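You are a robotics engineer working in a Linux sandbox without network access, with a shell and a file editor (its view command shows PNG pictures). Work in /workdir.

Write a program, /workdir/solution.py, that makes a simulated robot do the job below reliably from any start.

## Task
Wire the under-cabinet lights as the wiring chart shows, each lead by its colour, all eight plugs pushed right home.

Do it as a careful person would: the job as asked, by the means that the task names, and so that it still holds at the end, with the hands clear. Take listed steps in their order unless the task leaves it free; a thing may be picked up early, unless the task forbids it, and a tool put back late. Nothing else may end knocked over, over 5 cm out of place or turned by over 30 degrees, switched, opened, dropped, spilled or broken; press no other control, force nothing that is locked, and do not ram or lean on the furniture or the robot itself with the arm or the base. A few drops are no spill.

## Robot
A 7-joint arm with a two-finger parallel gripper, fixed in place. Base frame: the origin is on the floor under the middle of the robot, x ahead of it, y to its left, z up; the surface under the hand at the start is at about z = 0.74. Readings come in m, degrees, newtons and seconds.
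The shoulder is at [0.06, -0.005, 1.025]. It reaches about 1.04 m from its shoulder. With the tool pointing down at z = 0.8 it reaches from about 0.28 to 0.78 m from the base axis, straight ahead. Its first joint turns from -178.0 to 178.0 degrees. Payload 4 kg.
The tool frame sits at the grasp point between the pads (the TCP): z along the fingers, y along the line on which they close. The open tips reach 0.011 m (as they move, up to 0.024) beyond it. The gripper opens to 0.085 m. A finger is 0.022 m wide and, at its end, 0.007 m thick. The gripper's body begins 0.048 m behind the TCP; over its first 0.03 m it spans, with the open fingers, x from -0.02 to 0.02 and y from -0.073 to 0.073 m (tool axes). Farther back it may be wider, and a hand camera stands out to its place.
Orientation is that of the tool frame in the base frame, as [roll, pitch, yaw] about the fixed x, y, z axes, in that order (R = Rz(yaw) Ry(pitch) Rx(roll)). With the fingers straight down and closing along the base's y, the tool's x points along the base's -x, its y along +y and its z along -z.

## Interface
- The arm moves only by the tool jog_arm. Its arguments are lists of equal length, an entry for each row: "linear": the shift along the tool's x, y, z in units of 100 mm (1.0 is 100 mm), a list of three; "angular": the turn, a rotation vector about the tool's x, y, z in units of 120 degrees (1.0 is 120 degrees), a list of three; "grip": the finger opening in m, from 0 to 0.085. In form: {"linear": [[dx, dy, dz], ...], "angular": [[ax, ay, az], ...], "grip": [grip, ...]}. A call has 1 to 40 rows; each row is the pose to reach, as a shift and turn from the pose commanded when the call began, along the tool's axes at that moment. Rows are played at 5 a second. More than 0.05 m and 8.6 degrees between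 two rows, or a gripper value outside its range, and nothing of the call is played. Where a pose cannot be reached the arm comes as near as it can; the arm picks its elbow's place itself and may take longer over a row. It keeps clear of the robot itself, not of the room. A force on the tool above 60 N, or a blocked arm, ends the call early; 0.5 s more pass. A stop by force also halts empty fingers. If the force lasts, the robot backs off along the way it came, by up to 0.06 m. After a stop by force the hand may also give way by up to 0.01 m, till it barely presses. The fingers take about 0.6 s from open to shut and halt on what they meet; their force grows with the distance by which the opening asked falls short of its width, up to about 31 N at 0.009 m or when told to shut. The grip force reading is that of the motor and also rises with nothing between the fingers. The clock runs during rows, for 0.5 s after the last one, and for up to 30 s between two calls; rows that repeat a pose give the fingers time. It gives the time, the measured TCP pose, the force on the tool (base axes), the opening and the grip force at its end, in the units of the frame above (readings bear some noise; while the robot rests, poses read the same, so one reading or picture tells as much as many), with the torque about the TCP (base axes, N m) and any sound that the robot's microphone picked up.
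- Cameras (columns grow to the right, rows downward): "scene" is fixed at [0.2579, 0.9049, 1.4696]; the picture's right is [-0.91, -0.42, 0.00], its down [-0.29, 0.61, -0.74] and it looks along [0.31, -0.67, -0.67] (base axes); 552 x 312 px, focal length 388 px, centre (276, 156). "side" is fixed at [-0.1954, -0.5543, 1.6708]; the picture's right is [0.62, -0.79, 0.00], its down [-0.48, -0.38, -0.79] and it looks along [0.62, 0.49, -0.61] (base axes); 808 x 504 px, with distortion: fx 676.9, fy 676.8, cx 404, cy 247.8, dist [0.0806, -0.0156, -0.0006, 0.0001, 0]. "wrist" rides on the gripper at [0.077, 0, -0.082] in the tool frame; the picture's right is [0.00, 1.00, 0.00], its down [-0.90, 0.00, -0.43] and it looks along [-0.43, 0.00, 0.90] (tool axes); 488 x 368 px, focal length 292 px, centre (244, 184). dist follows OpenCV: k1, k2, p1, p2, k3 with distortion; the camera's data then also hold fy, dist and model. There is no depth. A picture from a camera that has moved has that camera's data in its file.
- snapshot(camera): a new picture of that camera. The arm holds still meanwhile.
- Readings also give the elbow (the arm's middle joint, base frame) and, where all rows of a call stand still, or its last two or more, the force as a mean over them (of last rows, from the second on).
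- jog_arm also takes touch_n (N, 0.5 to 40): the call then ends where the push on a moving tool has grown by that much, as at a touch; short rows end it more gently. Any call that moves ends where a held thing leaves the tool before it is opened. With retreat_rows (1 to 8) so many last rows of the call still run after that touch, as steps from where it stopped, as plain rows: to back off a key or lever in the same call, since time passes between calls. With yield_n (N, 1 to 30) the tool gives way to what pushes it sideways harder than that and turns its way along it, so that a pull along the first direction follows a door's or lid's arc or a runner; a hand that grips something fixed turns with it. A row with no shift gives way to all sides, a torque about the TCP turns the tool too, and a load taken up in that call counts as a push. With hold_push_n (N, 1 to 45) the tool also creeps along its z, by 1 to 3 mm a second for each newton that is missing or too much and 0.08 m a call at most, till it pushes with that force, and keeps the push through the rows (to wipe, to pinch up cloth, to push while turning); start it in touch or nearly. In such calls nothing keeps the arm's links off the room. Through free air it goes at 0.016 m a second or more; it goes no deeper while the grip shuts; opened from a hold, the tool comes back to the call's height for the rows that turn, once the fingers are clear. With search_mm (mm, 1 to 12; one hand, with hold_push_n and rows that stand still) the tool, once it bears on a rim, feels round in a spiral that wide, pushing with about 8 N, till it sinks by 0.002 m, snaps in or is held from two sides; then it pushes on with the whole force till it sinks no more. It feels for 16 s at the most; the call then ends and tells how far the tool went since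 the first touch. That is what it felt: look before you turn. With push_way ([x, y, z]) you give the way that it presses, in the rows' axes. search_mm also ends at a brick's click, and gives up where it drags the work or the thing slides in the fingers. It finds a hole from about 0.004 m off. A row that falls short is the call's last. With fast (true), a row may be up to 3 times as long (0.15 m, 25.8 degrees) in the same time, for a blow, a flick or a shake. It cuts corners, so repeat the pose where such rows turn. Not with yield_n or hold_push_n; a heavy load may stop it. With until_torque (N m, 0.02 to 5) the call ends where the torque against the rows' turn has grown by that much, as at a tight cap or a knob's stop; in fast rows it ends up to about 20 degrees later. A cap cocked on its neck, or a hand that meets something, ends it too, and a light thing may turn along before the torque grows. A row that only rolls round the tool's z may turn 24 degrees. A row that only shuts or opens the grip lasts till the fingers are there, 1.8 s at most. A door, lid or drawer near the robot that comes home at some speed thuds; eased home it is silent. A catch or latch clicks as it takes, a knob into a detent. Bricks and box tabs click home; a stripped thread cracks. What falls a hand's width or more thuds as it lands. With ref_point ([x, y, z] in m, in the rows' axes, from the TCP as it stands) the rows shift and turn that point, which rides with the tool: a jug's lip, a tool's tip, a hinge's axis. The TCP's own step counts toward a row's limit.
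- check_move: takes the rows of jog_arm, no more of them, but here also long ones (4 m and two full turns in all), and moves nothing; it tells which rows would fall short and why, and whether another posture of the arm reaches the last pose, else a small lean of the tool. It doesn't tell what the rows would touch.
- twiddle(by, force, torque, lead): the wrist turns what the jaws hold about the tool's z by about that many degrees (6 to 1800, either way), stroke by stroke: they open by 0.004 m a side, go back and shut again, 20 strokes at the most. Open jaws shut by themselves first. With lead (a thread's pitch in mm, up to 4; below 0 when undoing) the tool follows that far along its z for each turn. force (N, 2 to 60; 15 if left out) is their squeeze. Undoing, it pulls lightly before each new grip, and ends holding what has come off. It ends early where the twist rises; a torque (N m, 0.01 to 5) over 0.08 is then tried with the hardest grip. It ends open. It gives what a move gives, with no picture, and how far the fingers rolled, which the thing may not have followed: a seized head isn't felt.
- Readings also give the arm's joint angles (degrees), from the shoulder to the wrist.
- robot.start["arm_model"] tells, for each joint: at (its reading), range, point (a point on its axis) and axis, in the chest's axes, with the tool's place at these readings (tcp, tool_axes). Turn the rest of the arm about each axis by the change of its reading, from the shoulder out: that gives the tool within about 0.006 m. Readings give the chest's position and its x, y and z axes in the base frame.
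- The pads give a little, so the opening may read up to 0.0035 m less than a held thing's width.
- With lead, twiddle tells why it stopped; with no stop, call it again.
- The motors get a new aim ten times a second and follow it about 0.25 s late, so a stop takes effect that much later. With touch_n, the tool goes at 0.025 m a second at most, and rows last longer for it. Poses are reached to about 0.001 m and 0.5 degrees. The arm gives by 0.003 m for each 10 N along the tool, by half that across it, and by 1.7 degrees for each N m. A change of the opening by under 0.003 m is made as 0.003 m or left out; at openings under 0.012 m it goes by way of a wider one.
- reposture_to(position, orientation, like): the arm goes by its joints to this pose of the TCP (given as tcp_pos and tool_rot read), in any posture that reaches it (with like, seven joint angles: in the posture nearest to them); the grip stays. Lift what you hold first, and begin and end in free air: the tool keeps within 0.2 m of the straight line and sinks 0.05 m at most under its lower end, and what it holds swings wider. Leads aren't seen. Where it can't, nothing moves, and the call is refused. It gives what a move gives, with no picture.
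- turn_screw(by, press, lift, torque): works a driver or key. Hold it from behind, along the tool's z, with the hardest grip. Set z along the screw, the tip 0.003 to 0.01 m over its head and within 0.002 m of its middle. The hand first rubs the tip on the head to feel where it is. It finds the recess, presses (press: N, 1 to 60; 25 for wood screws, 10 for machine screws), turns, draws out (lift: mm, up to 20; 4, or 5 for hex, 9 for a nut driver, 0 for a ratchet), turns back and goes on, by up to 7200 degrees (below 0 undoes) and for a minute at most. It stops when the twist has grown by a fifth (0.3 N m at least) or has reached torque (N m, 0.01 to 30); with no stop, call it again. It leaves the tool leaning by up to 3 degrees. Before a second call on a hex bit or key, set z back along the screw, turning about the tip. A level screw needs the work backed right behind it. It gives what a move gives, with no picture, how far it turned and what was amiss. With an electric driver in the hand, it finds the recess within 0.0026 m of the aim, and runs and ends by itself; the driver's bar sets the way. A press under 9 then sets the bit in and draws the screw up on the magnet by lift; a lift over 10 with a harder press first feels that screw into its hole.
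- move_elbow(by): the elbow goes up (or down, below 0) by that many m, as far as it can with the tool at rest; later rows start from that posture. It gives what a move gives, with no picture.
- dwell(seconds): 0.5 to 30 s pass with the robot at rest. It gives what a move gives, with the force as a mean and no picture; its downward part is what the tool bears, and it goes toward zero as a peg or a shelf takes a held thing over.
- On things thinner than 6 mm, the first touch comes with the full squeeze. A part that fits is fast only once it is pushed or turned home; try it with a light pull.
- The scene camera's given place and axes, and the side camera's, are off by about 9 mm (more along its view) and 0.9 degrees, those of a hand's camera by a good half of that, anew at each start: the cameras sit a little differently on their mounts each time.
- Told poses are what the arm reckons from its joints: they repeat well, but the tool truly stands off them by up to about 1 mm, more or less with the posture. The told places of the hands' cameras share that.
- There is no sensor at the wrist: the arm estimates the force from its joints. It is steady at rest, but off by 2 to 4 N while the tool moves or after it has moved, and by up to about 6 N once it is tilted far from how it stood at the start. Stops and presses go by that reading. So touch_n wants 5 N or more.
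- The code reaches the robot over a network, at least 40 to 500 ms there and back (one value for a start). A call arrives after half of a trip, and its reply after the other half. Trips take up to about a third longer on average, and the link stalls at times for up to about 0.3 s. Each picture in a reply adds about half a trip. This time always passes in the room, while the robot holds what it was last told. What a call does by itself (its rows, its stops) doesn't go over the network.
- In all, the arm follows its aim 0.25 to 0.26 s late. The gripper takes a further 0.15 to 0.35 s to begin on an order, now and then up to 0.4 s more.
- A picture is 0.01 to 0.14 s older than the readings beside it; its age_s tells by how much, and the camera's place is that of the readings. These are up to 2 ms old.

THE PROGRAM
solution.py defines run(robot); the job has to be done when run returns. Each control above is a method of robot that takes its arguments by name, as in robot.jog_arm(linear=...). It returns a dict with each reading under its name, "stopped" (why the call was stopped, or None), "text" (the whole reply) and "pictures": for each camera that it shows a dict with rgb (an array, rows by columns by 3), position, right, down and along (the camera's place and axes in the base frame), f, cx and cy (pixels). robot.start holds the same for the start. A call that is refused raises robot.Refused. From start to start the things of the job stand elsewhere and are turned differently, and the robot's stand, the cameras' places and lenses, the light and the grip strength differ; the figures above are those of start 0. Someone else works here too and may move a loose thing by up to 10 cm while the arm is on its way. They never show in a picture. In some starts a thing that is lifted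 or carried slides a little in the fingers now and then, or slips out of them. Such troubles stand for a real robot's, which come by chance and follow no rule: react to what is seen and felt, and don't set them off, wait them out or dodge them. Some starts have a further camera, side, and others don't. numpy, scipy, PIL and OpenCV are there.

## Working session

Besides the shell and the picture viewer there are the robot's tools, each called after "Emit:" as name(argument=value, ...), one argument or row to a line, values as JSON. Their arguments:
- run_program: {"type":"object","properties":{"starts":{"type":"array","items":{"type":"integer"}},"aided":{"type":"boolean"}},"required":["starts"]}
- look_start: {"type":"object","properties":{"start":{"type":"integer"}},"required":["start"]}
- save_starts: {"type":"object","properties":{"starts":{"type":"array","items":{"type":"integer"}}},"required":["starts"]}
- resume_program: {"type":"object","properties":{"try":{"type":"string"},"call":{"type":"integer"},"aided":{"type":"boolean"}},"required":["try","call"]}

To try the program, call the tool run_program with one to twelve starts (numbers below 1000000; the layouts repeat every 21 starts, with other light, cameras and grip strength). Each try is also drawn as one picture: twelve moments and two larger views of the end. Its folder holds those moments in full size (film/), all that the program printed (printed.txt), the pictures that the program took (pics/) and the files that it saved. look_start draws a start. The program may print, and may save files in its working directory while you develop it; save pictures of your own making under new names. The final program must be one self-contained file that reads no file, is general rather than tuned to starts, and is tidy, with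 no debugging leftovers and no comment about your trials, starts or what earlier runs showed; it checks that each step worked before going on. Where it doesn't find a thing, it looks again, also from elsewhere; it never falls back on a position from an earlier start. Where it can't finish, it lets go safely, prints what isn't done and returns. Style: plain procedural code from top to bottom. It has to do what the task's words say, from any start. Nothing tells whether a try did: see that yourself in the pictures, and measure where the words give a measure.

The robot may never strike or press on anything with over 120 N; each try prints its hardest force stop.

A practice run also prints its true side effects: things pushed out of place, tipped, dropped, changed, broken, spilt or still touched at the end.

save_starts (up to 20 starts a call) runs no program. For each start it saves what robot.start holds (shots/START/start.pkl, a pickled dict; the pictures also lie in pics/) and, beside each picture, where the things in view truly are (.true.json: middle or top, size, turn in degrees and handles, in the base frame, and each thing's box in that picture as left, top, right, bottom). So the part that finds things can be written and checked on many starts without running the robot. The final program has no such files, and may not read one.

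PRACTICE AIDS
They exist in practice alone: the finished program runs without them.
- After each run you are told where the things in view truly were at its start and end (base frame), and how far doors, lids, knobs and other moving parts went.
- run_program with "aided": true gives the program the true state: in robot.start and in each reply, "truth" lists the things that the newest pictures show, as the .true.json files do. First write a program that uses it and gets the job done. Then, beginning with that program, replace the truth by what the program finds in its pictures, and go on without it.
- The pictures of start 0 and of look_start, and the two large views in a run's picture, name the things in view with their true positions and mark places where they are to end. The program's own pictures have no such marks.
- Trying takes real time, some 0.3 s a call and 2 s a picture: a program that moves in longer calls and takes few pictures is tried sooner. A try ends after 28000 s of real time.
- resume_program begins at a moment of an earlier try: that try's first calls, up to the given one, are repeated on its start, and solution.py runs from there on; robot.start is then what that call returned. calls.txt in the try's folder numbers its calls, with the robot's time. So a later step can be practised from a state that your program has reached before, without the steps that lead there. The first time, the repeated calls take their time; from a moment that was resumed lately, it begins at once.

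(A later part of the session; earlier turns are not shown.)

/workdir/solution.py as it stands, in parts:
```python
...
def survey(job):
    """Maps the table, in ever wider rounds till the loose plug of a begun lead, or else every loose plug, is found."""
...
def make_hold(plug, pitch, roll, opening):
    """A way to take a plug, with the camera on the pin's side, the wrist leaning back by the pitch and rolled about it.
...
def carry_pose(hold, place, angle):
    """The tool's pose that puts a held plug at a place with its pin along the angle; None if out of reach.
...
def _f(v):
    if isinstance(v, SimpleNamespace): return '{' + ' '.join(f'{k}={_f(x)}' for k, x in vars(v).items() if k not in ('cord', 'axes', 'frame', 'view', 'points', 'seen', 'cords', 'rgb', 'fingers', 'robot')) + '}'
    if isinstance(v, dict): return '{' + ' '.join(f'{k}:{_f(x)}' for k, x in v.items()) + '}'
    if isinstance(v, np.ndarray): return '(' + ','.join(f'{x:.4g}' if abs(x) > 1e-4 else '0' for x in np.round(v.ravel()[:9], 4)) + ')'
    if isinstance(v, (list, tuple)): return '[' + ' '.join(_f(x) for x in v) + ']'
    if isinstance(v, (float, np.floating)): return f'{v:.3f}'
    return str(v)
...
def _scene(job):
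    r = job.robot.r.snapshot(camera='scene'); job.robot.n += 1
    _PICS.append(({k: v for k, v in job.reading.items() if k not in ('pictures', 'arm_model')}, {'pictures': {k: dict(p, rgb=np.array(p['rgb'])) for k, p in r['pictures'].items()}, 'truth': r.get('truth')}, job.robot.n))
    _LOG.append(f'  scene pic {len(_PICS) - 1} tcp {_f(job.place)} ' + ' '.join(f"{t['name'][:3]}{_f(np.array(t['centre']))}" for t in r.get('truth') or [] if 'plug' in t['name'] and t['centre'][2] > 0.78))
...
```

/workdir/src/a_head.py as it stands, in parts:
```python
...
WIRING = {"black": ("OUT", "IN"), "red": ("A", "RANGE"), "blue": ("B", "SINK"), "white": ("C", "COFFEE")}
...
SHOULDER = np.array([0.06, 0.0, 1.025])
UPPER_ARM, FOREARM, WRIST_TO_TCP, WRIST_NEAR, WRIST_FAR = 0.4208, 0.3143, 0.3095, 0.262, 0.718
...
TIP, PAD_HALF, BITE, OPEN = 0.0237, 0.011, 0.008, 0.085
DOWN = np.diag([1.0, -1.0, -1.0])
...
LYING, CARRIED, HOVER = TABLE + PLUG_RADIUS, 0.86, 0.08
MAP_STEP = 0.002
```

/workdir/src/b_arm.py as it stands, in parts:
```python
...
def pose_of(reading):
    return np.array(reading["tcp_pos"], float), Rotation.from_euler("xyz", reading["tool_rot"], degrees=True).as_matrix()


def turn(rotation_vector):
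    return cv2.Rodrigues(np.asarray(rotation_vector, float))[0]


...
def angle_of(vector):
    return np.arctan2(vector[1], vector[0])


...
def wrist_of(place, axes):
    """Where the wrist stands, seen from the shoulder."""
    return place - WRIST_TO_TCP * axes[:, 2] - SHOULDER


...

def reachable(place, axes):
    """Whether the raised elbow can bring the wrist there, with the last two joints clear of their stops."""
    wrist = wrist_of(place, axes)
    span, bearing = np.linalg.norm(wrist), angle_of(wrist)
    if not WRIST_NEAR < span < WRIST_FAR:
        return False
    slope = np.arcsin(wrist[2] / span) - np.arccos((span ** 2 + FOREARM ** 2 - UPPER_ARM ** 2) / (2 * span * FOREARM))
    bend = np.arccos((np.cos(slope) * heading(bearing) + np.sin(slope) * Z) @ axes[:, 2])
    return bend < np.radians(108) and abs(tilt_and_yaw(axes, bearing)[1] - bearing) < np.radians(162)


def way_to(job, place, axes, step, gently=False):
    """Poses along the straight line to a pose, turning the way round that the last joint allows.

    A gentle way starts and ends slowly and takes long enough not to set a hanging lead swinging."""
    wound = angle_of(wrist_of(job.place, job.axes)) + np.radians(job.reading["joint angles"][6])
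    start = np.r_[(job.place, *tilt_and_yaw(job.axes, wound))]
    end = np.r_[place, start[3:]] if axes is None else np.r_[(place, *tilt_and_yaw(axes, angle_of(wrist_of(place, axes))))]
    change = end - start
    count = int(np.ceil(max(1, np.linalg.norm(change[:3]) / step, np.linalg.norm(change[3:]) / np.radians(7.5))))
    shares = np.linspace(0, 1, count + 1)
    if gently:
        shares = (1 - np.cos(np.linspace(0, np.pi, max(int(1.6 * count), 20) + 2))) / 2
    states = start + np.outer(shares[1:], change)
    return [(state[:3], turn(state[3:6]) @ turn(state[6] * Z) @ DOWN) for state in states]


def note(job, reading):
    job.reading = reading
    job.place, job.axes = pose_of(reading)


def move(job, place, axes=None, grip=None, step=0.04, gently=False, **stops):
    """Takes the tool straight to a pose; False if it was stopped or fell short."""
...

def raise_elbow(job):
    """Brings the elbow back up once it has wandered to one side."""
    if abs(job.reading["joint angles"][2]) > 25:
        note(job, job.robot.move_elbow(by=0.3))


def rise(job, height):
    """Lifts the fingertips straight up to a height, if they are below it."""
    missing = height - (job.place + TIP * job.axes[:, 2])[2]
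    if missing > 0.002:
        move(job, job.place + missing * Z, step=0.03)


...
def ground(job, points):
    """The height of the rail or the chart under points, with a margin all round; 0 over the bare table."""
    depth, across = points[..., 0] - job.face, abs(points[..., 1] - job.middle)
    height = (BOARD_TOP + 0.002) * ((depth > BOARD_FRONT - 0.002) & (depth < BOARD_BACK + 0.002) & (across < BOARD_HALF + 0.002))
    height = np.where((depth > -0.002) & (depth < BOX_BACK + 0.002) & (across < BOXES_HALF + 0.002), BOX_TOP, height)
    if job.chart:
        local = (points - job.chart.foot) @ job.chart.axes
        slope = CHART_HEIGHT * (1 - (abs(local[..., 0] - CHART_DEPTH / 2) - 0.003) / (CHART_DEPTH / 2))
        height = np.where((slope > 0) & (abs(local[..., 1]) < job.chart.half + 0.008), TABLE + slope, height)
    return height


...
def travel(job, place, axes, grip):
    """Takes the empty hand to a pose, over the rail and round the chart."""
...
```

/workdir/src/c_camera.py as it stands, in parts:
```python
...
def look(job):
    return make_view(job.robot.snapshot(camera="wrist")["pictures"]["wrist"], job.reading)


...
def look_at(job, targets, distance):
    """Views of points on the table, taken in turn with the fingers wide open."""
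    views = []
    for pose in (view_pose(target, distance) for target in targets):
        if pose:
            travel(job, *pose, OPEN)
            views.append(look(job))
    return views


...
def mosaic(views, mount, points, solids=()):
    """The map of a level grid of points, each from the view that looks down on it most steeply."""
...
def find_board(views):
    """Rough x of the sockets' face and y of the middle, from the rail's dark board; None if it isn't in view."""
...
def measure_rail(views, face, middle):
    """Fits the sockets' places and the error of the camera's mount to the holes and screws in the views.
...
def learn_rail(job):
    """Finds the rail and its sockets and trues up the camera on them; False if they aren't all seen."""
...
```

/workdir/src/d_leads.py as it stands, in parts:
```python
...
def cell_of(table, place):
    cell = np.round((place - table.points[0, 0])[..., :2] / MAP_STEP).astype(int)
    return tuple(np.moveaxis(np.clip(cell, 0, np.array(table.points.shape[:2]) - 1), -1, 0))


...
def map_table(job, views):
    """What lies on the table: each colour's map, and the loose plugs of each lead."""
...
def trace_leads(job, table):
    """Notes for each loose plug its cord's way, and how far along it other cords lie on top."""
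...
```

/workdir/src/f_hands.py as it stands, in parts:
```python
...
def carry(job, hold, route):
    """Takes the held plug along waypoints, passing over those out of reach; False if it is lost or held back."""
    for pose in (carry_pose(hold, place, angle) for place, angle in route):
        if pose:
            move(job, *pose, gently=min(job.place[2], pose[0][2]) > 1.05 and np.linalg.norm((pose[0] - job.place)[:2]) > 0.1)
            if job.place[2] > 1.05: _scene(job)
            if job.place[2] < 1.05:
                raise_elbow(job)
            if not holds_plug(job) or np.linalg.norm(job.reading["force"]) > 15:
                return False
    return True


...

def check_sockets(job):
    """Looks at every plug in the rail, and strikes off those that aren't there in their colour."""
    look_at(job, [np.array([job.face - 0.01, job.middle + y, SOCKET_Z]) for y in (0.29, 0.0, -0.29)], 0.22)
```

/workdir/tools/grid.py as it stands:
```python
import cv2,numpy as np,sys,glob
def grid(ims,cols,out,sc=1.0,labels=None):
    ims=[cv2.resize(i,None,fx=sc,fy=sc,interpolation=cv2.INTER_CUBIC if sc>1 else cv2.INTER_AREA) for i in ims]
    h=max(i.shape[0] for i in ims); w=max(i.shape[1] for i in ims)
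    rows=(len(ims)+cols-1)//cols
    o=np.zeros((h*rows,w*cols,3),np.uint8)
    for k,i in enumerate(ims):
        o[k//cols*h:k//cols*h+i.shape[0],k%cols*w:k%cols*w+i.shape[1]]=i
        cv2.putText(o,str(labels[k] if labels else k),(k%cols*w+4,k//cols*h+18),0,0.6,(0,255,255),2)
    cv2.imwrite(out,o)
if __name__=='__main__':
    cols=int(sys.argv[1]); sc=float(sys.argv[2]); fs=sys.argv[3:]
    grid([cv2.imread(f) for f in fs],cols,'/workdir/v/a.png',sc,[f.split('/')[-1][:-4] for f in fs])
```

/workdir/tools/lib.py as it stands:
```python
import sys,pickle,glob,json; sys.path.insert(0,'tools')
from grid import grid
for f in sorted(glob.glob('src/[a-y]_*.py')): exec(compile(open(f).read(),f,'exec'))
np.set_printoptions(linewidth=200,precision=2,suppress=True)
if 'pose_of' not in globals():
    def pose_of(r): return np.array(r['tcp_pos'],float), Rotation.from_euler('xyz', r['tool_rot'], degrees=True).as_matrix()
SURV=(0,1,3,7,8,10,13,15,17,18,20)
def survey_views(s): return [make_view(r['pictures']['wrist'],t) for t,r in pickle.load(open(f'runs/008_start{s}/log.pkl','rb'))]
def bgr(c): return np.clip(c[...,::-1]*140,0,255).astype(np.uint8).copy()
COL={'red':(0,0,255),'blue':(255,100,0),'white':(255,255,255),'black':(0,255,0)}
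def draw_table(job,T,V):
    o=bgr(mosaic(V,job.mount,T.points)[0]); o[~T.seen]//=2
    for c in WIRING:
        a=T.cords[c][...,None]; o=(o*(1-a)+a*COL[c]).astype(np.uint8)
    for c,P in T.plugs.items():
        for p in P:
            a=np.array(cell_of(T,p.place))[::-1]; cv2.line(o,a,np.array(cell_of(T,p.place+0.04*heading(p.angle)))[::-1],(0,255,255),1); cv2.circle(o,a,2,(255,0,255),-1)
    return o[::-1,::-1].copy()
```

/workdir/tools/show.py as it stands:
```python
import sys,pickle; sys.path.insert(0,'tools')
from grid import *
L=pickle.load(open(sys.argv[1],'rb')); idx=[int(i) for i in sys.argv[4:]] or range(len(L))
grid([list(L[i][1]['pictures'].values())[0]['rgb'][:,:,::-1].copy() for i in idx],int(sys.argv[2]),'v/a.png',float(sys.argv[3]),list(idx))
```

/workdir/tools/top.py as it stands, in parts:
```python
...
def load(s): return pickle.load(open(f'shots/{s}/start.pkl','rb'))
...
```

View /workdir/runs/011_start10/film.png

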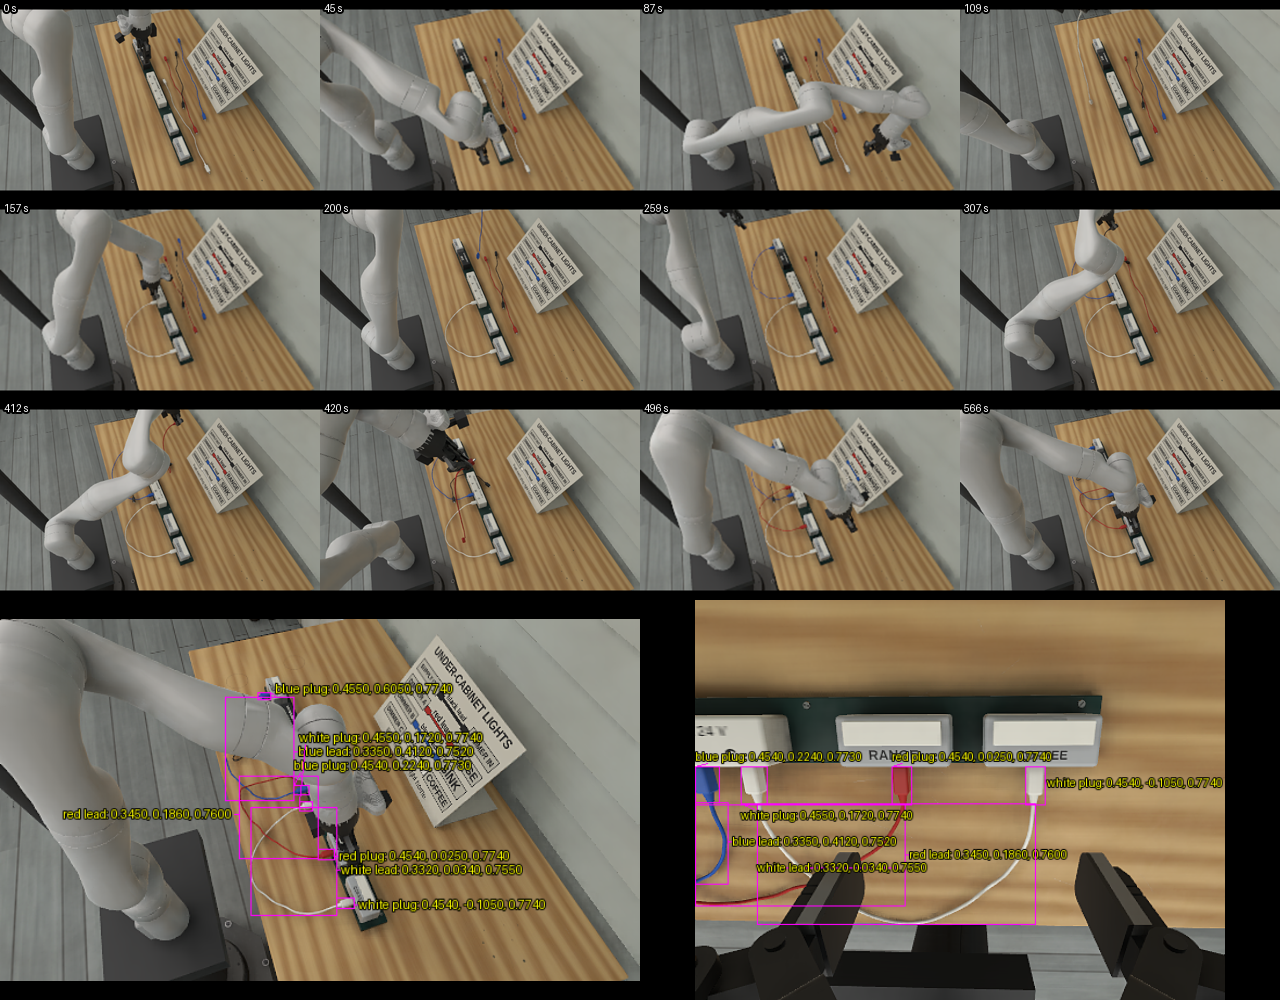

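```bash
cd /workdir; grep -n "pic 58" -A48 runs/011_start10/log.txt | cut -c1-260; grep -c "out of reach" runs/011_start10/log.txt
```

```text
244:  #186 pic 58
245-  true black plug [0.602, 0.122, 0.748] tilt 89 yaw -108.0 [0.74, 0.756] in hand (-0.011,-0.0003,0.0974)
246-< measure_plug {colour=black place=(0.6029,0.1223,0.7476) angle=4.403 tilt=-0.004}
247-  #187 t289/444 (0.6036,0.1274,0.7904) F(-1.9,-0.1,1.8) o26.5 J(171,-62,129,76,53,72,-157) 
248-  #188 t291/446 (0.6051,0.1267,0.7667) F(-1.2,0.4,2.3) o26.5 J(171,-64,130,77,55,70,-158) 
249-  #189 t292/454 (0.605,0.1267,0.7685) F(-2.2,0.4,4.2) o15.2 J(171,-64,130,77,55,70,-158) 
250-  #190 pic 59
251-  true black plug [0.603, 0.122, 0.749] tilt 89 yaw -102.0 [0.741, 0.757] in hand (0.0021,0.0006,0.02)
252-< pick {pitch=0.140 opening=0.026 place=(0.6044,0.1272,0.7658) offset=(-0.0048,0,0.0192) bite=0.005 cost=0.000}
253-  #191 t294/463 (0.6039,0.1237,0.8763) F(-2.7,-0.3,1.5) o15.2 J(169,-56,124,72,49,81,-152) 
254-  #192 t296/467 (0.6032,0.1243,0.8771) F(-1.1,-0.3,0.3) o15.2 J(174,-51,139,72,38,76,-146) out of reach, approached as far as the arm can: row 1
255-  #193 t299/477 (0.633,0.3438,1.023) F(-2.5,-1.2,-0.5) o14.7 J(175,-58,93,71,72,78,-76) out of reach, approached as far as the arm can: row 15 (row 15: joint 1 at its end (1 is at the shoulder); short by 0.011 m and 4.0 degrees)
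256-  #194 t300/479 (0.633,0.3435,1.023) F(-3.1,-0.7,-0.4) o14.7 J(175,-57,94,71,70,76,-75) out of reach, approached as far as the arm can: row 1
257-  #195 t301/481 (0.6345,0.3444,1.026) F(-3,-2.1,-0.7) o14.7 J(175,-56,94,70,70,76,-75) out of reach, approached as far as the arm can: row 1 (row 1: joint 1 at its end (1 is at the shoulder); short by 0.031 m and 6.0 degrees)
258-  #196 t302/482 (0.6345,0.3443,1.026) F(-2.8,-1.8,-0.6) o14.7 J(175,-56,94,70,70,76,-75) out of reach, approached as far as the arm can: row 1
259-  #197 t303/485 (0.5722,0.3795,1.077) F(-2.8,-1.2,0.9) o14.7 J(175,-48,95,75,62,72,-64) out of reach, approached as far as the arm can: row 3 (row 3: joint 1 at its end (1 is at the shoulder); short by 0.026 m and 4.0 degrees)
260-  scene pic 60 tcp (0.5722,0.3795,1.077) bla(0.581,0.386,1.059)
261-  #199 t306/492 (0.5356,0.4007,1.093) F(-1.7,-1.9,0.5) o14.7 J(175,-47,90,79,63,72,-62) out of reach, approached as far as the arm can: row 7 (row 7: joint 1 at its end (1 is at the shoulder); short by 0.017 m and 3.0 degrees)
262-  scene pic 61 tcp (0.5356,0.4007,1.093) bla(0.545,0.409,1.076)
263-  #201 t307/499 (0.522,0.3944,1.077) F(-3.5,0.4,1) o14.7 J(175,-47,91,82,63,73,-68) out of reach, approached as far as the arm can: row 1 (row 1: joint 1 at its end (1 is at the shoulder); short by 0.012 m and 2.0 degrees)
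264-  scene pic 62 tcp (0.522,0.3944,1.077) bla(0.531,0.402,1.06)
265-  #203 t309/505 (0.4966,0.3768,1.017) F(-2.3,-1.8,0.5) o14.7 J(175,-50,92,89,65,73,-76) out of reach, approached as far as the arm can: row 2 (row 2: joint 1 at its end (1 is at the shoulder); short by 0.009 m and 1.0 degrees)
266-  #204 t310/507 (0.4968,0.377,1.018) F(-3.3,-2.3,0.2) o14.7 J(175,-49,93,89,64,72,-75) out of reach, approached as far as the arm can: row 1
267-< carry True
268-> push_home {pitch=0.140 opening=0.026 place=(0.6044,0.1272,0.7658) offset=(-0.0048,0,0.0192) bite=0.005 cost=0.000} IN
269-  #205 t311/510 (0.4908,0.371,0.9966) F(-2.5,-1.6,1.3) o14.7 J(175,-49,95,92,64,70,-78) out of reach, approached as far as the arm can: row 2 (row 2: joint 1 at its end (1 is at the shoulder); short by 0.008 m and 1.0 degrees)
270-  #206 pic 63
271-  #207 t313/516 (0.4863,0.3656,0.9788) F(-3,-0.9,2.7) o14.7 J(175,-55,89,94,71,76,-83) out of reach, approached as far as the arm can: row 5 (row 5: joint 1 at its end (1 is at the shoulder); short by 0.006 m and 1.0 degrees)
272-  #208 t314/519 (0.4988,0.3656,0.9783) F(-3.4,-0.4,-0.2) o14.7 J(175,-55,90,92,70,75,-81) 
273-  #209 t315/521 (0.5041,0.365,0.9787) F(-3.8,-1,0) o14.7 J(175,-54,92,91,69,74,-79) 
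274-  #210 t316/523 (0.5089,0.3648,0.9787) F(-3,-1.1,1.2) o14.7 J(175,-55,92,90,69,74,-79) 
275-  #211 t317/525 (0.5153,0.3649,0.9795) F(-2.1,-0.8,1.6) o14.7 J(175,-53,94,89,67,73,-77) 
276-  #212 t319/528 (0.5175,0.3647,0.9776) F(-1.5,-2.2,0.6) o14.7 J(175,-54,94,89,68,73,-77) 
277-  #213 t320/531 (0.5225,0.3643,0.9775) F(-3.1,-0.8,0.6) o14.7 J(175,-58,89,88,72,77,-78) 
278-  #214 t322/535 (0.5273,0.3633,0.9793) F(-2.6,-0.9,0.8) o14.7 J(175,-58,90,87,72,78,-77) 
279-  #215 t323/537 (0.5314,0.3637,0.9784) F(-2.8,-1.4,0.8) o14.7 J(176,-58,90,86,72,78,-76) 
280-  #216 t324/539 (0.5372,0.3635,0.9791) F(-3.8,-0.8,-0.5) o14.7 J(175,-57,91,86,71,76,-75) 
281-  #217 t325/543 (0.5489,0.3622,0.9798) F(-3.2,-1.3,0.3) o14.7 J(175,-60,88,84,73,79,-74) out of reach, approached as far as the arm can: row 3 (row 3: joint 1 at its end (1 is at the shoulder); short by 0.005 m and 0.0 degrees)
282-< push None
283-  #218 t326/546 (0.5351,0.3626,0.9795) F(-2.9,-1.8,0) o14.7 J(175,-59,88,86,73,78,-76) 
284-< push_home False
285-> put_down {pitch=0.140 opening=0.026 place=(0.6044,0.1272,0.7658) offset=(-0.0048,0,0.0192) bite=0.005 cost=0.000} (0.3591,0.3278,0.7475) 0.000
286-  #219 t327/548 (0.535,0.3614,0.9749) F(-3.3,-1,0.9) o14.7 J(175,-56,94,86,69,74,-75) out of reach, approached as far as the arm can: row 1 (row 1: joint 1 at its end (1 is at the shoulder); short by 0.028 m and 4.0 degrees)
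287-  #220 t328/550 (0.535,0.3614,0.9746) F(-3.1,-1.1,0.7) o14.7 J(175,-56,94,86,69,74,-75) out of reach, approached as far as the arm can: row 1
288-  #221 t329/552 (0.5048,0.3544,0.959) F(-3.2,0.2,0.6) o14.7 J(175,-57,91,91,71,77,-81) out of reach, approached as far as the arm can: row 2 (row 2: joint 1 at its end (1 is at the shoulder); short by 0.034 m and 3.0 degrees)
289-  #222 t330/555 (0.5051,0.3544,0.9592) F(-3.2,-0.8,0.4) o14.7 J(175,-55,94,91,68,73,-80) out of reach, approached as far as the arm can: row 1
290-  #223 t331/556 (0.4926,0.3517,0.9442) F(-2.6,-0.7,-0.7) o14.7 J(175,-57,92,94,71,75,-84) out of reach, approached as far as the arm can: row 1 (row 1: joint 1 at its end (1 is at the shoulder); short by 0.019 m and 1.0 degrees)
291-  #224 t332/558 (0.4928,0.3514,0.9448) F(-2.5,-1.1,0.5) o14.7 J(175,-56,94,94,70,74,-83) out of reach, approached as far as the arm can: row 1
292-< carry True
72
```

```bash
cd /workdir; grep "^  #.* J(" runs/011_start10/log.txt | sed -e 's/ F([^)]*)//; s/ o[0-9.]*//; s/stops so far: [0-9]*//' | cut -c1-150 | sed -n '1,95p'
```

```text
  #1 t6/4 (0.4846,-0.1204,0.9938) J(-13,7,11,116,-19,36,37) 
  #3 t8/7 (0.4853,0.2006,0.9923) J(32,12,-3,109,23,40,-50) 
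  #5 t12/10 (0.4875,0.519,0.9952) J(58,43,-4,57,26,69,-68) 
  #7 t17/15 (0.4579,0.5275,0.8897) J(46,53,-35,64,51,69,94) 
  #9 t20/18 (0.4569,0.3192,0.8882) J(22,35,-38,104,53,48,90) 
  #11 t22/20 (0.4567,0.1771,0.8888) J(1,25,-40,120,52,34,102) 
  #13 t31/27 (0.4528,0.0253,0.8894) J(14,14,19,129,-33,21,-83) 
  #14 t32/29 (0.4509,0.0032,0.8898) J(18,15,29,130,-42,25,-114) 
  #16 t34/31 (0.4509,0.0033,0.8897) J(18,15,29,130,-42,25,-114) out of reach, approached as far as the arm can: row 1
  #17 t39/36 (0.4618,0.3777,0.8506) J(66,37,17,101,20,29,-70) 
  #19 t42/39 (0.4756,0.1212,0.8503) J(25,24,5,122,18,19,-36) 
  #21 t45/42 (0.379,-0.1351,0.9929) J(-33,4,0,114,-12,56,37) 
  #23 t49/46 (0.3411,0.2723,0.9941) J(22,15,-44,108,34,62,-80) 
  #25 t51/48 (0.3415,0.2723,0.9943) J(38,12,-24,108,28,60,-74) out of reach, approached as far as the arm can: row 1
  #26 t54/50 (0.3152,0.6095,0.9927) J(72,49,-17,49,38,82,-88) 
  #28 t58/55 (0.5862,0.5745,0.9941) J(44,57,-27,34,36,71,-33) 
  #30 t59/56 (0.5865,0.5744,0.9939) J(46,56,-20,34,29,70,-31) out of reach, approached as far as the arm can: row 1
  #31 t62/59 (0.5854,0.2492,0.9919) J(25,26,-11,89,25,47,-48) 
  #33 t65/61 (0.5845,-0.0901,0.994) J(-26,19,-18,101,2,37,9) 
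  #35 t69/67 (0.694,-0.2499,0.9943) J(-36,39,-18,67,2,52,23) 
  #37 t73/71 (0.5541,0.0786,0.9919) J(2,15,-12,106,15,36,-23) 
  #39 t76/74 (0.5537,0.4187,0.9949) J(44,37,-10,69,29,61,-62) 
  #41 t79/77 (0.6261,0.6763,0.9615) J(58,66,-2,26,34,54,-74) 
  #43 t87/86 (0.6807,-0.2085,0.8467) J(-14,67,3,30,7,91,-80) 
  #45 t88/88 (0.6801,-0.2084,0.8486) J(-14,67,3,31,7,91,-80) 
  #46 t90/90 (0.5715,-0.216,0.8462) J(-18,43,1,82,9,53,-83) 
  #48 t92/92 (0.5742,-0.2168,0.7909) J(-18,47,1,85,12,45,-79) 
  #49 t93/93 (0.5734,-0.2162,0.7655) J(-17,50,2,87,12,41,-79) 
  #50 t95/96 (0.5738,-0.2166,0.7658) J(-17,50,2,87,12,41,-79) 
  #52 t96/100 (0.5714,-0.2167,0.8777) J(-18,40,1,80,9,58,-81) 
  #53 t101/112 (0.5767,0.3148,1.224) J(4,18,-40,68,19,60,-12) 
  #55 t102/118 (0.5724,0.3132,1.372) J(2,12,-41,58,15,60,-8) 
  #57 t108/134 (0.3723,0.2379,1.375) J(3,-8,-24,63,-8,87,6) 
  #59 t109/137 (0.372,0.237,1.296) J(4,-14,-20,83,-13,72,12) 
  #61 t112/149 (0.3618,-0.0822,0.8774) J(-14,12,-1,132,6,30,-22) 
  #62 t114/155 (0.4242,-0.1054,0.8385) J(-28,24,-12,124,6,24,12) 
  #63 t116/159 (0.4275,-0.106,0.793) J(-25,31,-9,125,8,17,11) 
  #65 t117/163 (0.4346,-0.1052,0.7933) J(-25,32,-9,124,8,17,10) 
  #66 t118/166 (0.4426,-0.1053,0.7935) J(-24,32,-9,122,7,19,10) 
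  #67 t119/168 (0.4441,-0.1056,0.7933) J(-24,32,-9,121,7,20,10) 
  #68 t120/169 (0.4454,-0.1056,0.7937) J(-23,33,-9,121,7,21,9) 
  #69 t121/171 (0.4498,-0.1054,0.7934) J(-23,33,-9,120,7,21,9) heard: snap
  #70 t122/173 (0.4494,-0.1055,0.7929) J(-24,33,-9,121,7,19,10) 
  #71 t124/175 (0.4502,-0.1057,0.7939) J(-24,32,-9,122,7,19,10) 
  #72 t125/176 (0.4498,-0.1058,0.8498) J(-26,25,-11,118,5,29,11) 
  #73 t128/178 (0.3536,0.2481,1.002) J(34,9,-23,109,26,58,-69) 
  #75 t133/183 (0.2075,0.2454,0.8468) J(47,19,-32,136,46,33,-68) 
  #77 t134/185 (0.2071,0.2444,0.8486) J(46,19,-32,136,45,33,-67) 
  #78 t136/186 (0.207,0.2448,0.8485) J(62,16,-13,137,36,28,-57) out of reach, approached as far as the arm can: row 1
  #79 t138/187 (0.298,0.1901,0.8459) J(16,18,-25,135,17,21,-7) 
  #81 t139/189 (0.3004,0.1916,0.789) J(27,29,-14,134,23,16,-18) 
  #82 t141/190 (0.3016,0.1912,0.7657) J(32,32,-8,135,25,10,-20) 
  #83 t142/192 (0.3015,0.1912,0.7657) J(32,32,-8,135,25,10,-20) 
  #85 t144/195 (0.2996,0.191,0.8785) J(15,16,-28,127,12,38,-3) 
  #86 t144/197 (0.2994,0.1909,0.8786) J(15,16,-28,127,12,37,-3) out of reach, approached as far as the arm can: row 1
  #87 t146/199 (0.3669,0.1506,0.8777) J(9,19,-21,122,10,39,-7) 
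  #88 t147/203 (0.4261,0.1717,0.838) J(19,29,-9,113,9,37,-34) 
  #89 t149/206 (0.4298,0.1721,0.7937) J(20,35,-7,114,11,30,-35) 
  #91 t150/210 (0.4379,0.1715,0.7935) J(19,35,-8,114,10,30,-34) 
  #92 t151/214 (0.4451,0.1712,0.7927) J(18,36,-8,111,10,32,-33) 
  #93 t152/216 (0.4473,0.1714,0.7929) J(18,36,-8,111,10,33,-33) 
  #94 t153/219 (0.4517,0.1713,0.7928) J(18,37,-8,110,10,33,-33) heard: snap
  #95 t154/220 (0.4515,0.1713,0.7925) J(18,36,-8,111,10,32,-33) 
  #96 t156/222 (0.4524,0.1708,0.7936) J(18,36,-8,110,10,32,-33) 
  #97 t157/223 (0.452,0.1715,0.8497) J(17,30,-10,108,8,41,-31) 
  #98 t159/225 (0.3793,-0.1366,0.9926) J(-34,5,-1,113,-12,57,37) 
  #100 t163/229 (0.3435,0.2732,0.9946) J(22,15,-45,108,34,62,-81) 
  #102 t165/231 (0.3433,0.2731,0.9944) J(40,12,-22,108,28,59,-74) out of reach, approached as far as the arm can: row 1
  #103 t167/233 (0.3123,0.61,0.992) J(72,49,-18,48,38,83,-88) 
  #105 t171/238 (0.5896,0.5734,0.9931) J(44,57,-27,34,36,71,-33) 
  #107 t172/240 (0.5887,0.5737,0.9943) J(46,56,-20,34,29,70,-31) out of reach, approached as far as the arm can: row 1
  #108 t175/242 (0.5844,0.2491,0.9936) J(24,26,-11,89,25,47,-47) 
  #110 t178/246 (0.5831,-0.0884,0.9934) J(-26,19,-17,101,2,37,9) 
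  #112 t184/254 (0.5758,0.0566,0.8464) J(25,37,19,97,-1,40,-106) 
  #114 t185/255 (0.5755,0.056,0.8494) J(25,37,19,97,-1,40,-106) 
  #115 t186/257 (0.6784,0.0266,0.845) J(13,54,16,60,-5,69,-97) 
  #117 t188/259 (0.6783,0.0275,0.7909) J(13,58,16,62,-7,63,-101) 
  #118 t190/261 (0.6786,0.0273,0.7662) J(14,60,16,63,-7,60,-101) 
  #119 t191/263 (0.6786,0.0273,0.7664) J(14,60,16,63,-7,60,-101) 
  #121 t193/271 (0.6786,0.0276,0.8773) J(13,52,16,58,-4,73,-98) 
  #122 t198/290 (0.6193,0.4712,1.286) J(31,26,-18,53,13,49,-6) 
  #124 t200/297 (0.6211,0.4709,1.431) J(31,24,-18,42,13,48,-5) 
  #126 t205/311 (0.3639,0.5895,1.431) J(45,13,-26,58,13,43,-7) 
  #128 t206/316 (0.3651,0.59,1.355) J(48,19,-26,51,15,59,-7) 
  #130 t210/328 (0.3627,0.2449,0.8791) J(41,23,-5,114,14,43,-86) 
  #131 t212/334 (0.4243,0.2237,0.8395) J(26,29,-12,114,20,33,-52) 
  #132 t214/338 (0.429,0.2234,0.7943) J(28,35,-8,115,22,25,-55) 
  #134 t215/342 (0.4352,0.2232,0.7947) J(28,35,-9,114,22,26,-54) 
  #135 t216/345 (0.4438,0.2232,0.7921) J(26,36,-9,112,22,27,-52) 
  #136 t218/348 (0.4456,0.2232,0.7923) J(26,36,-10,112,22,28,-52) 
  #137 t219/350 (0.4498,0.2234,0.7925) J(25,37,-10,111,21,28,-51) heard: snap
  #138 t220/352 (0.4496,0.2235,0.7923) J(26,37,-9,112,22,28,-52) 
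  #139 t221/354 (0.4496,0.2235,0.7924) J(26,37,-10,112,22,28,-52) 
  #140 t223/355 (0.4493,0.2237,0.8514) J(24,30,-12,109,18,36,-48) 
  #141 t226/357 (0.325,0.5789,1.001) J(75,43,-5,57,28,77,-84) 
```

```bash
cd /workdir; grep "^  #.* J(" runs/011_start10/log.txt | sed -e 's/ F([^)]*)//; s/ o[0-9.]*//; s/stops so far: [0-9]*//; s/out of reach.*/OOR/' | cut -c1-150 | sed -n '96,124p'; cat runs/011_start10/calls.txt | sed -n 14,17p | cut -c1-300
```

```text
  #143 t231/363 (0.2556,0.4903,0.8476) J(42,41,-40,100,42,40,17) 
  #145 t233/365 (0.2559,0.4904,0.8476) J(57,36,-16,100,17,33,38) OOR
  #146 t234/366 (0.3353,0.5602,0.8454) J(50,52,-22,67,12,59,51) 
  #148 t236/368 (0.3381,0.5574,0.7905) J(50,56,-21,69,14,53,52) 
  #149 t237/369 (0.3389,0.5577,0.7664) J(50,58,-21,70,14,51,51) 
  #150 t239/372 (0.3389,0.5576,0.7662) J(50,58,-21,70,14,51,51) 
  #152 t240/376 (0.3359,0.5589,0.879) J(50,50,-23,65,12,63,51) 
  #153 t243/386 (0.3641,0.5827,0.8789) J(66,50,4,60,1,63,-34) 
  #154 t245/391 (0.4243,0.6043,0.8382) J(65,64,12,38,-3,75,-60) 
  #155 t246/394 (0.4283,0.6045,0.7954) J(65,66,11,41,-4,69,-60) 
  #157 t247/397 (0.4359,0.6053,0.7934) J(64,67,11,39,-4,70,-59) 
  #158 t249/400 (0.4423,0.6047,0.7931) J(63,68,11,36,-4,72,-59) 
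  #159 t250/402 (0.4441,0.6049,0.7932) J(63,69,11,34,-4,74,-58) 
  #160 t251/404 (0.4452,0.605,0.7932) J(63,70,11,33,-4,75,-58) 
  #161 t252/406 (0.4498,0.6053,0.793) J(62,70,11,32,-4,75,-58) heard: snap
  #162 t253/407 (0.4495,0.6051,0.7927) J(63,69,11,34,-4,73,-58) 
  #163 t255/409 (0.4507,0.6055,0.7939) J(63,69,11,35,-4,72,-58) 
  #164 t256/410 (0.4505,0.6048,0.8493) J(62,66,11,30,-4,80,-58) 
  #165 t258/412 (0.3149,0.6101,0.9918) J(87,48,23,50,7,77,-74) 
  #167 t261/415 (0.341,0.2724,0.9943) J(80,10,25,110,17,55,-63) 
  #169 t262/416 (0.3407,0.2728,0.9945) J(80,10,25,110,17,56,-63) OOR
  #170 t266/419 (0.3794,-0.1342,0.9929) J(76,-24,88,115,19,58,3) 
  #172 t268/423 (0.3795,-0.1341,0.993) J(78,-12,101,115,4,55,21) OOR
  #173 t271/425 (0.5836,-0.0918,0.9939) J(125,-25,126,102,26,39,-9) 
  #175 t273/427 (0.5836,-0.0922,0.9941) J(147,-18,158,102,1,37,14) OOR
  #176 t276/430 (0.5858,0.2495,0.9928) J(175,-36,122,90,56,60,-68) 
  #178 t277/431 (0.5858,0.2495,0.9925) J(175,-36,122,90,56,60,-68) OOR
  #179 t279/433 (0.5859,0.303,0.9923) J(175,-55,94,85,79,84,-76) OOR
  #181 t282/436 (0.586,0.303,0.9924) J(175,-55,94,85,79,84,-76) OOR
14 32.5 s jog_arm
15 32.6 s snapshot
16 33.6 s move_elbow
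17 39.4 s jog_arm
```

```bash
cd /workdir; python3 - <<'E'
def sub(f,a,b,n=1):
    s=open(f).read(); assert s.count(a)>=1,(f,a); open(f,'w').write(s.replace(a,b) if n==0 else s.replace(a,b,n))
s=open('src/b_arm.py').read()
a=s.index('def reachable('); b=s.index('def way_to(')
s=s[:a]+'''def posture(place, axes):
    """The joint angles (degrees) that give a pose with the elbow straight up; None if the wrist can't get there."""
    wrist = wrist_of(place, axes)
    span, bearing = np.linalg.norm(wrist), angle_of(wrist)
    if not WRIST_NEAR < span < WRIST_FAR:
        return None
    elbow = np.arccos((span ** 2 - UPPER_ARM ** 2 - FOREARM ** 2) / (2 * UPPER_ARM * FOREARM))
    shoulder = np.arccos(wrist[2] / span) - np.arcsin(FOREARM * np.sin(elbow) / span)
    hand = (turn(bearing * Z) @ turn((shoulder + elbow) * Y)).T @ axes
    twist, bend = np.arctan2(hand[1, 2], hand[0, 2]), np.arccos(hand[2, 2])
    return np.degrees([bearing, shoulder, 0.0, elbow, -twist, bend, np.arctan2(-hand[2, 1], hand[2, 0]) * -1])


def reachable(place, axes):
    """Whether the arm gets to a pose with its last two joints clear of their stops."""
    joints = posture(place, axes)
    return joints is not None and joints[5] < 108 and abs(joints[6]) < 162


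'''+s[b:]
a=s.index('def raise_elbow('); b=s.index('def rise(')
s=s[:a]+'''def swing(job, place, axes):
    """Goes by the joints to a pose high over the table, so that the elbow, which wanders in straight moves, is up again."""
    try:
        note(job, job.robot.reposture_to(position=place.tolist(), like=posture(place, axes).tolist(),
                                         orientation=Rotation.from_matrix(axes).as_euler("xyz", degrees=True).tolist()))
    except job.robot.Refused:
        move(job, place, axes)


'''+s[b:]
s=s.replace("    raise_elbow(job)\n    if job.chart","    if job.chart")
open('src/b_arm.py','w').write(s)
E
python3 - <<'E'
exec(open('/workdir/tools/lib.py').read().replace("'src/","'/workdir/src/"))
import os; os.chdir('/workdir')
L=pickle.load(open('runs/011_start10/log.pkl','rb'))
n=0
for t,r,k in L:
    J=np.array(t['joint angles'])
    if abs(J[2])<3.5 and n<8: n+=1; print(np.round(J),np.round(posture(*pose_of(t))))
ims=[]
for s in (3,7):
    V=survey_views(s); m,S,n=measure_rail(V[:12],*find_board(V[:3])); job=SimpleNamespace(mount=m,sockets=S,home=[],chart=None,failures=[]); job.face,job.middle,_=np.mean(list(S.values()),0)
    T=map_table(job,V[:3]); trace_leads(job,T); o=bgr(mosaic(V[:3],job.mount,T.points)[0]); g=ground(job,T.points)>0
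    o[g^ndimage.binary_erosion(g)]=(0,255,0)
    for c in WIRING:
        p=T.plugs[c][0]; o[cell_of(T,p.cord)]=(255,0,255)
        loc=(p.cord-job.chart.foot)@job.chart.axes; ins=(loc[:,0]>0)&(abs(loc[:,1])<job.chart.half)
        print(s,c,ins.sum(),loc[ins][:,:2].max(0) if ins.any() else '',loc[ins][:,:2].min(0) if ins.any() else '',job.chart.half,job.chart.foot)
    ims.append(o[::-1,::-1][40:230,120:620].copy())
grid(ims,1,'v/a.png',2.4)
E
```

```text
[ 32.  12.  -3. 109.  23.  40. -50.] [ 34.  12.   0. 109.  22.  40. -49.]
[-33.   4.  -0. 114. -12.  56.  37.] [-32.   4.   0. 114. -12.  56.  37.]
[ 58.  66.  -2.  26.  34.  54. -74.] [ 59.  66.   0.  26.  31.  54. -74.]
[-14.  67.   3.  30.   7.  91. -80.] [-14.  67.   0.  30.   9.  91. -81.]
[-18.  43.   1.  82.   9.  53. -83.] [-18.  43.   0.  82.  10.  53. -84.]
[-17.  50.   2.  87.  12.  41. -79.] [-18.  50.   0.  87.  14.  41. -81.]
[-34.   5.  -1. 113. -12.  57.  37.] [-32.   5.   0. 113. -12.  57.  37.]
[ 51.  55.   1.  34.   9.  68. -24.] [ 51.  55.   0.  34.  10.  68. -25.]
3 black 0   0.15 [0.81 0.05 0.74]
3 red 0   0.15 [0.81 0.05 0.74]
3 blue 0   0.15 [0.81 0.05 0.74]
3 white 0   0.15 [0.81 0.05 0.74]
7 black 0   0.21099999999999997 [0.74 0.38 0.74]
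7 red 0   0.21099999999999997 [0.74 0.38 0.74]
7 blue 0   0.21099999999999997 [0.74 0.38 0.74]
7 white 21 [ 0.03 -0.17] [ 0.   -0.21] 0.21099999999999997 [0.74 0.38 0.74]
```

View /workdir/v/a.png

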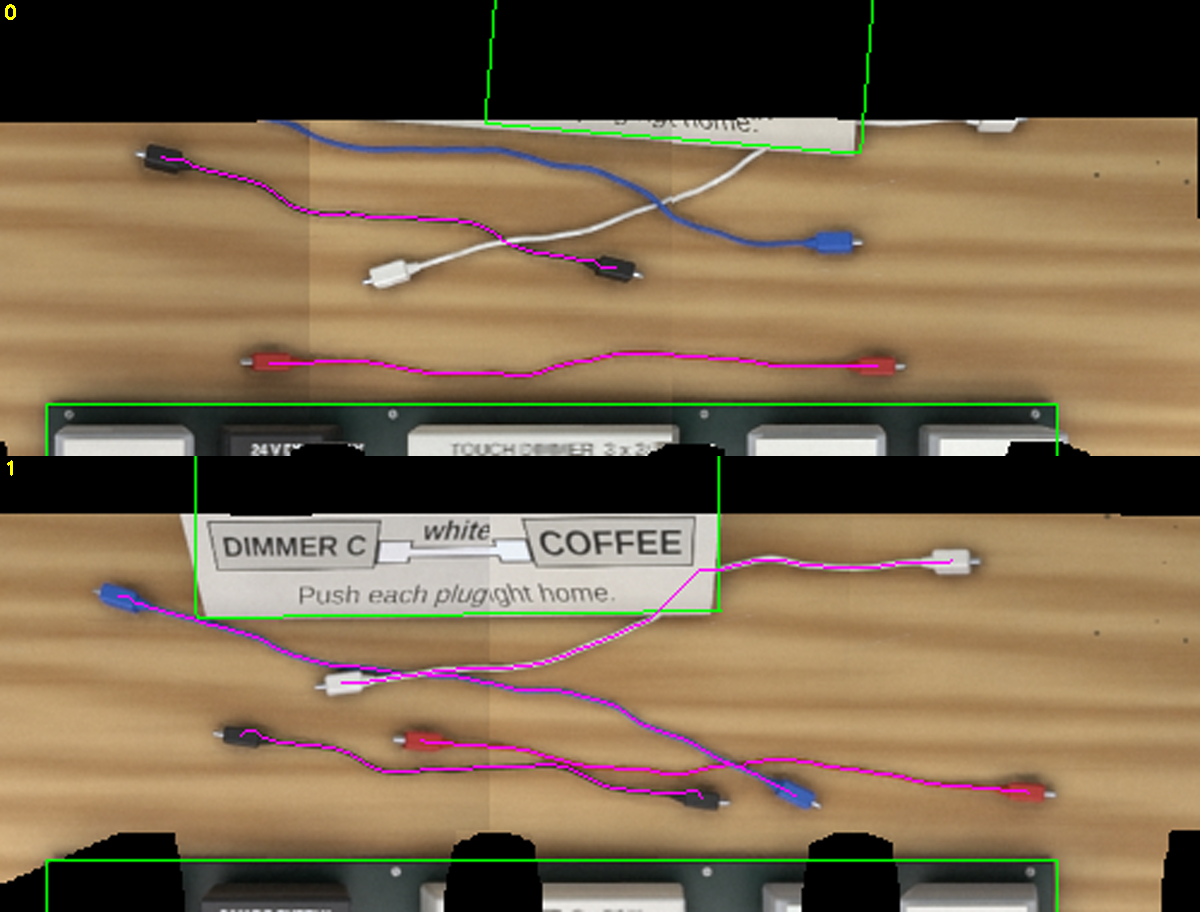

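```bash
cd /workdir; python3 - <<'E'
def sub(f,a,b,n=1):
    s=open(f).read(); assert s.count(a)>=1,(f,a); open(f,'w').write(s.replace(a,b) if n==0 else s.replace(a,b,n))
sub('src/b_arm.py','np.arctan2(-hand[2, 1], hand[2, 0]) * -1])','np.arctan2(hand[2, 1], hand[2, 0])])')
sub('src/c_camera.py','''        if pose:
            travel(job, *pose, OPEN)
            views.append(look(job))
''','''        if pose and pose[0][2] > HIGH:
            limit = job.chart.foot[0] - 0.05 if job.chart else np.inf
            if job.place[2] < HIGH or job.grip < OPEN:
                travel(job, np.array([min(job.place[0], limit), job.place[1], max(job.place[2], HIGH + 0.01)]), job.axes, OPEN)
            swing(job, *pose)
        elif pose:
            travel(job, *pose, OPEN)
        views += [look(job)] if pose else []
''')
sub('src/a_head.py','MAP_STEP = 0.002','HIGH = 0.93\nMAP_STEP = 0.002')
sub('src/f_hands.py','''            if job.place[2] < 1.05:
                raise_elbow(job)
''','')
sub('src/f_hands.py','''def check_sockets(job):''','''def ease_chart(job, side, depth):
    """Pushes one front corner of the chart back, off a cord that it stands on."""
    forward = job.chart.axes[:, 0]
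    axes = job.chart.axes @ turn(np.radians(-40) * Y) @ DOWN
    touching = job.chart.foot + job.chart.axes @ (0.0, side * (job.chart.half - 0.02), 0.018) - TIP * axes[:, 2]
    travel(job, touching - 0.02 * forward + HOVER * Z, axes, 0.0)
    move(job, touching - 0.02 * forward, axes, step=0.02)
    move(job, touching + depth * forward, axes, step=0.006)
    move(job, touching - 0.02 * forward + HOVER * Z, axes)


def check_sockets(job):''')
E
./build.sh dev; cat >> solution.py <<'E'

def _run(robot):
    place, axes = pose_of(robot.start)
    job = SimpleNamespace(robot=robot, reading=robot.start, place=place, axes=axes, grip=OPEN, chart=None, home=[], failures=[], spot=None)
    learn_rail(job); T = survey(job); _scene(job); print(_f(job.chart))
    ease_chart(job, -1, 0.045); _scene(job)
    T = survey(job); print(_f(job.chart)); _scene(job)
    hold = make_hold(SimpleNamespace(place=np.array([0.6, 0.4, LYING]), angle=1.5, tilt=0.0), 0.14, 0.0, 0.026)
    for p in ((0.6, 0.45, 1.2), (0.6, 0.45, 1.4), (0.38, -0.25, 1.4), (0.38, -0.25, 1.3), (0.38, 0.0, 1.3)):
        swing(job, *carry_pose(hold, np.array(p), angle_of(np.array(p) - SHOULDER)))
E
```

```text
971 solution.py
```

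Emit:
run_program(
  starts=[7],
  aided=true,
)

```text
start 7: the program ran to its end; ended at 115 s after 56 calls; force stops 0; side effects: none; picture: runs/012_start7/film.png
truly, at the start (base frame, m): black lead middle [0.609, 0.365, 0.743]; black plug middle [0.635, 0.556, 0.747], turned -103.0 degrees; black plug middle [0.583, 0.174, 0.747], turned -128.0 degrees; red lead middle [0.61, 0.155, 0.743]; red plug middle [0.631, 0.407, 0.747], turned -145.0 degrees; red plug middle [0.589, -0.097, 0.747], turned 140.0 degrees; blue lead middle [0.679, 0.373, 0.743]; blue plug middle [0.75, 0.657, 0.747], turned 98.0 degrees; blue plug middle [0.587, 0.097, 0.748], turned -116.0 degrees; white lead middle [0.736, 0.219, 0.745]; white plug middle [0.679, 0.472, 0.748], turned -82.0 degrees; white plug middle [0.781, -0.035, 0.747], turned 162.0 degrees
truly, at the end (base frame, m): black lead middle [0.609, 0.365, 0.743]; black plug middle [0.635, 0.556, 0.747], turned -103.0 degrees; black plug middle [0.583, 0.174, 0.747], turned -128.0 degrees; red lead middle [0.61, 0.155, 0.743]; red plug middle [0.631, 0.407, 0.747], turned -145.0 degrees; red plug middle [0.589, -0.097, 0.747], turned 140.0 degrees; blue lead middle [0.679, 0.373, 0.743]; blue plug middle [0.75, 0.657, 0.747], turned 123.0 degrees; blue plug middle [0.587, 0.097, 0.748], turned -116.0 degrees; white lead middle [0.761, 0.213, 0.744]; white plug middle [0.68, 0.456, 0.747], turned 66.0 degrees; white plug middle [0.782, -0.032, 0.747], turned 110.0 degrees
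{foot=(0.7375,0.3741,0.74) half=0.212}
{foot=(0.7661,0.3721,0.74) half=0.210}
[] real 127s
```

```bash
cd /workdir; grep "^  #.* J(\|scene" runs/012_start7/log.txt | sed -e 's/ o[0-9.]*//; s/stops so far: [0-9]*//' | cut -c1-150; python3 - <<'E'
import pickle
L=pickle.load(open('runs/012_start7/log.pkl','rb')); print([(i,list(r['pictures'])[0],round(t['tcp_pos'][1],2)) for i,(t,r,k) in enumerate(L)][12:])
E
```

```text
  #1 t6/5 (0.4852,-0.1201,0.9929) F(1,-1.3,-0.6) J(-27,7,-4,115,-16,35,34) 
  #3 t11/10 (0.4854,0.2005,0.9934) F(-0.2,-0.4,-1.9) J(33,12,-1,109,22,40,-48) 
  #5 t14/14 (0.4848,0.5202,0.9925) F(0.8,-1.1,-0.5) J(61,43,0,57,23,68,-67) 
  #7 t20/20 (0.4535,0.58,0.8899) F(0.5,-0.6,-0.3) J(53,58,-31,50,47,73,98) 
  #9 t22/23 (0.4523,0.3695,0.89) F(0,-0.5,-0.6) J(31,37,-33,96,49,50,92) 
  #11 t24/25 (0.4541,0.2303,0.8906) F(0.4,-1.2,-0.2) J(14,26,-34,115,50,38,98) 
  #13 t26/27 (0.4502,0.0027,0.8892) F(-0.5,-1,-0.7) J(-24,17,-34,129,43,23,125) 
  #15 t31/33 (0.4581,0.4295,0.8462) F(0,-1.8,-0.5) J(69,42,18,92,16,35,-70) 
  #17 t33/36 (0.4579,0.1701,0.8501) F(0.1,-1.5,-1.6) J(49,25,22,129,26,7,-55) 
  #19 t35/38 (0.4587,0.1706,0.9397) F(0.3,-0.8,-0.4) J(44,12,14,121,21,27,-48) 
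  #20 t39/41 (0.417,-0.081,0.9855) F(-0.9,-1.9,0.1) J(-16,12,2,106,-6,63,20) 
  #22 t45/47 (0.3132,0.3006,0.9935) F(0.2,-1.6,-0.6) J(65,8,-3,114,30,52,-86) 
  #24 t50/51 (0.3126,0.6601,0.9932) F(1.3,-1.8,-1.7) J(79,58,-1,27,25,90,-79) 
  #26 t54/57 (0.559,0.6142,0.9878) F(-0.5,-0.5,-1.7) J(60,60,0,26,24,74,-64) 
  #28 t58/61 (0.5837,0.3005,0.9934) F(0.3,-1.6,-1.4) J(37,29,0,84,20,49,-48) 
  #30 t62/64 (0.5832,-0.0401,0.993) F(0.3,-0.6,0.1) J(-7,17,-1,102,-4,36,9) 
  scene pic 15 tcp (0.5832,-0.0401,0.993) 
  #33 t67/71 (0.706,0.1801,0.8565) F(0.7,-1.5,-1.7) J(36,43,22,99,2,2,-25) 
  #34 t69/73 (0.7046,0.182,0.776) F(0.9,-1.4,-1.3) J(36,53,22,100,-1,-8,-27) 
  #35 t72/82 (0.7704,0.1831,0.7765) F(-0.3,-2.4,1.4) J(30,57,18,87,1,0,-25) 
  #36 t73/84 (0.7042,0.1824,0.8557) F(0.8,-0.8,-2.1) J(36,43,22,99,1,2,-25) 
  scene pic 16 tcp (0.7042,0.1824,0.8557) 
  #38 t74/86 (0.6886,0.1821,0.9404) F(-0.1,-0.6,-1.5) J(39,34,24,98,2,13,-24) 
  #39 t78/88 (0.4167,-0.0818,0.9854) F(-0.5,-0.5,-0.8) J(-16,12,1,106,-6,63,19) 
  #41 t84/94 (0.3138,0.3,0.9932) F(0.5,-1.2,-0.8) J(66,8,-2,114,30,52,-85) 
  #43 t88/99 (0.3133,0.66,0.9926) F(0.8,-2,-1.5) J(79,59,0,26,25,91,-78) 
  #45 t92/103 (0.5607,0.6135,0.9873) F(1.4,-0.6,-0.2) J(59,60,0,26,24,74,-63) 
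  #47 t95/106 (0.5836,0.2995,0.9939) F(0.4,-0.8,0.3) J(37,29,0,84,19,49,-48) 
  #49 t99/110 (0.5835,-0.0396,0.993) F(0.7,-1.4,-1.5) J(-7,17,-1,102,-4,36,8) 
  scene pic 23 tcp (0.5835,-0.0396,0.993) 
  #52 t104/118 (0.5899,0.4418,1.213) F(0.1,-1.4,0.4) J(38,27,-2,52,1,63,-1) 
  #53 t106/119 (0.5859,0.4379,1.405) F(0,-2.3,-0.2) J(37,13,-4,60,1,38,-1) 
  #54 t110/123 (0.3692,-0.2416,1.413) F(0.9,-1.3,-2.6) J(-33,-4,4,52,0,94,0) 
  #55 t112/125 (0.3692,-0.2414,1.313) F(-0.5,-0.9,-2) J(-36,-12,2,80,0,74,0) 
  #56 t115/127 (0.3665,0,1.313) F(0.3,-1.3,-1) J(0,-23,0,86,0,79,0) 
[(12, 'wrist', 0.61), (13, 'wrist', 0.3), (14, 'wrist', -0.04), (15, 'scene', -0.04), (16, 'scene', 0.18), (17, 'wrist', -0.08), (18, 'wrist', 0.3), (19, 'wrist', 0.66), (20, 'wrist', 0.61), (21, 'wrist', 0.3), (22, 'wrist', -0.04), (23, 'scene', -0.04)]
```

```bash
cd /workdir; python3 tools/show.py runs/012_start7/log.pkl 3 0.9 13 14 10 21 22 18
```

```text
(no output)
```

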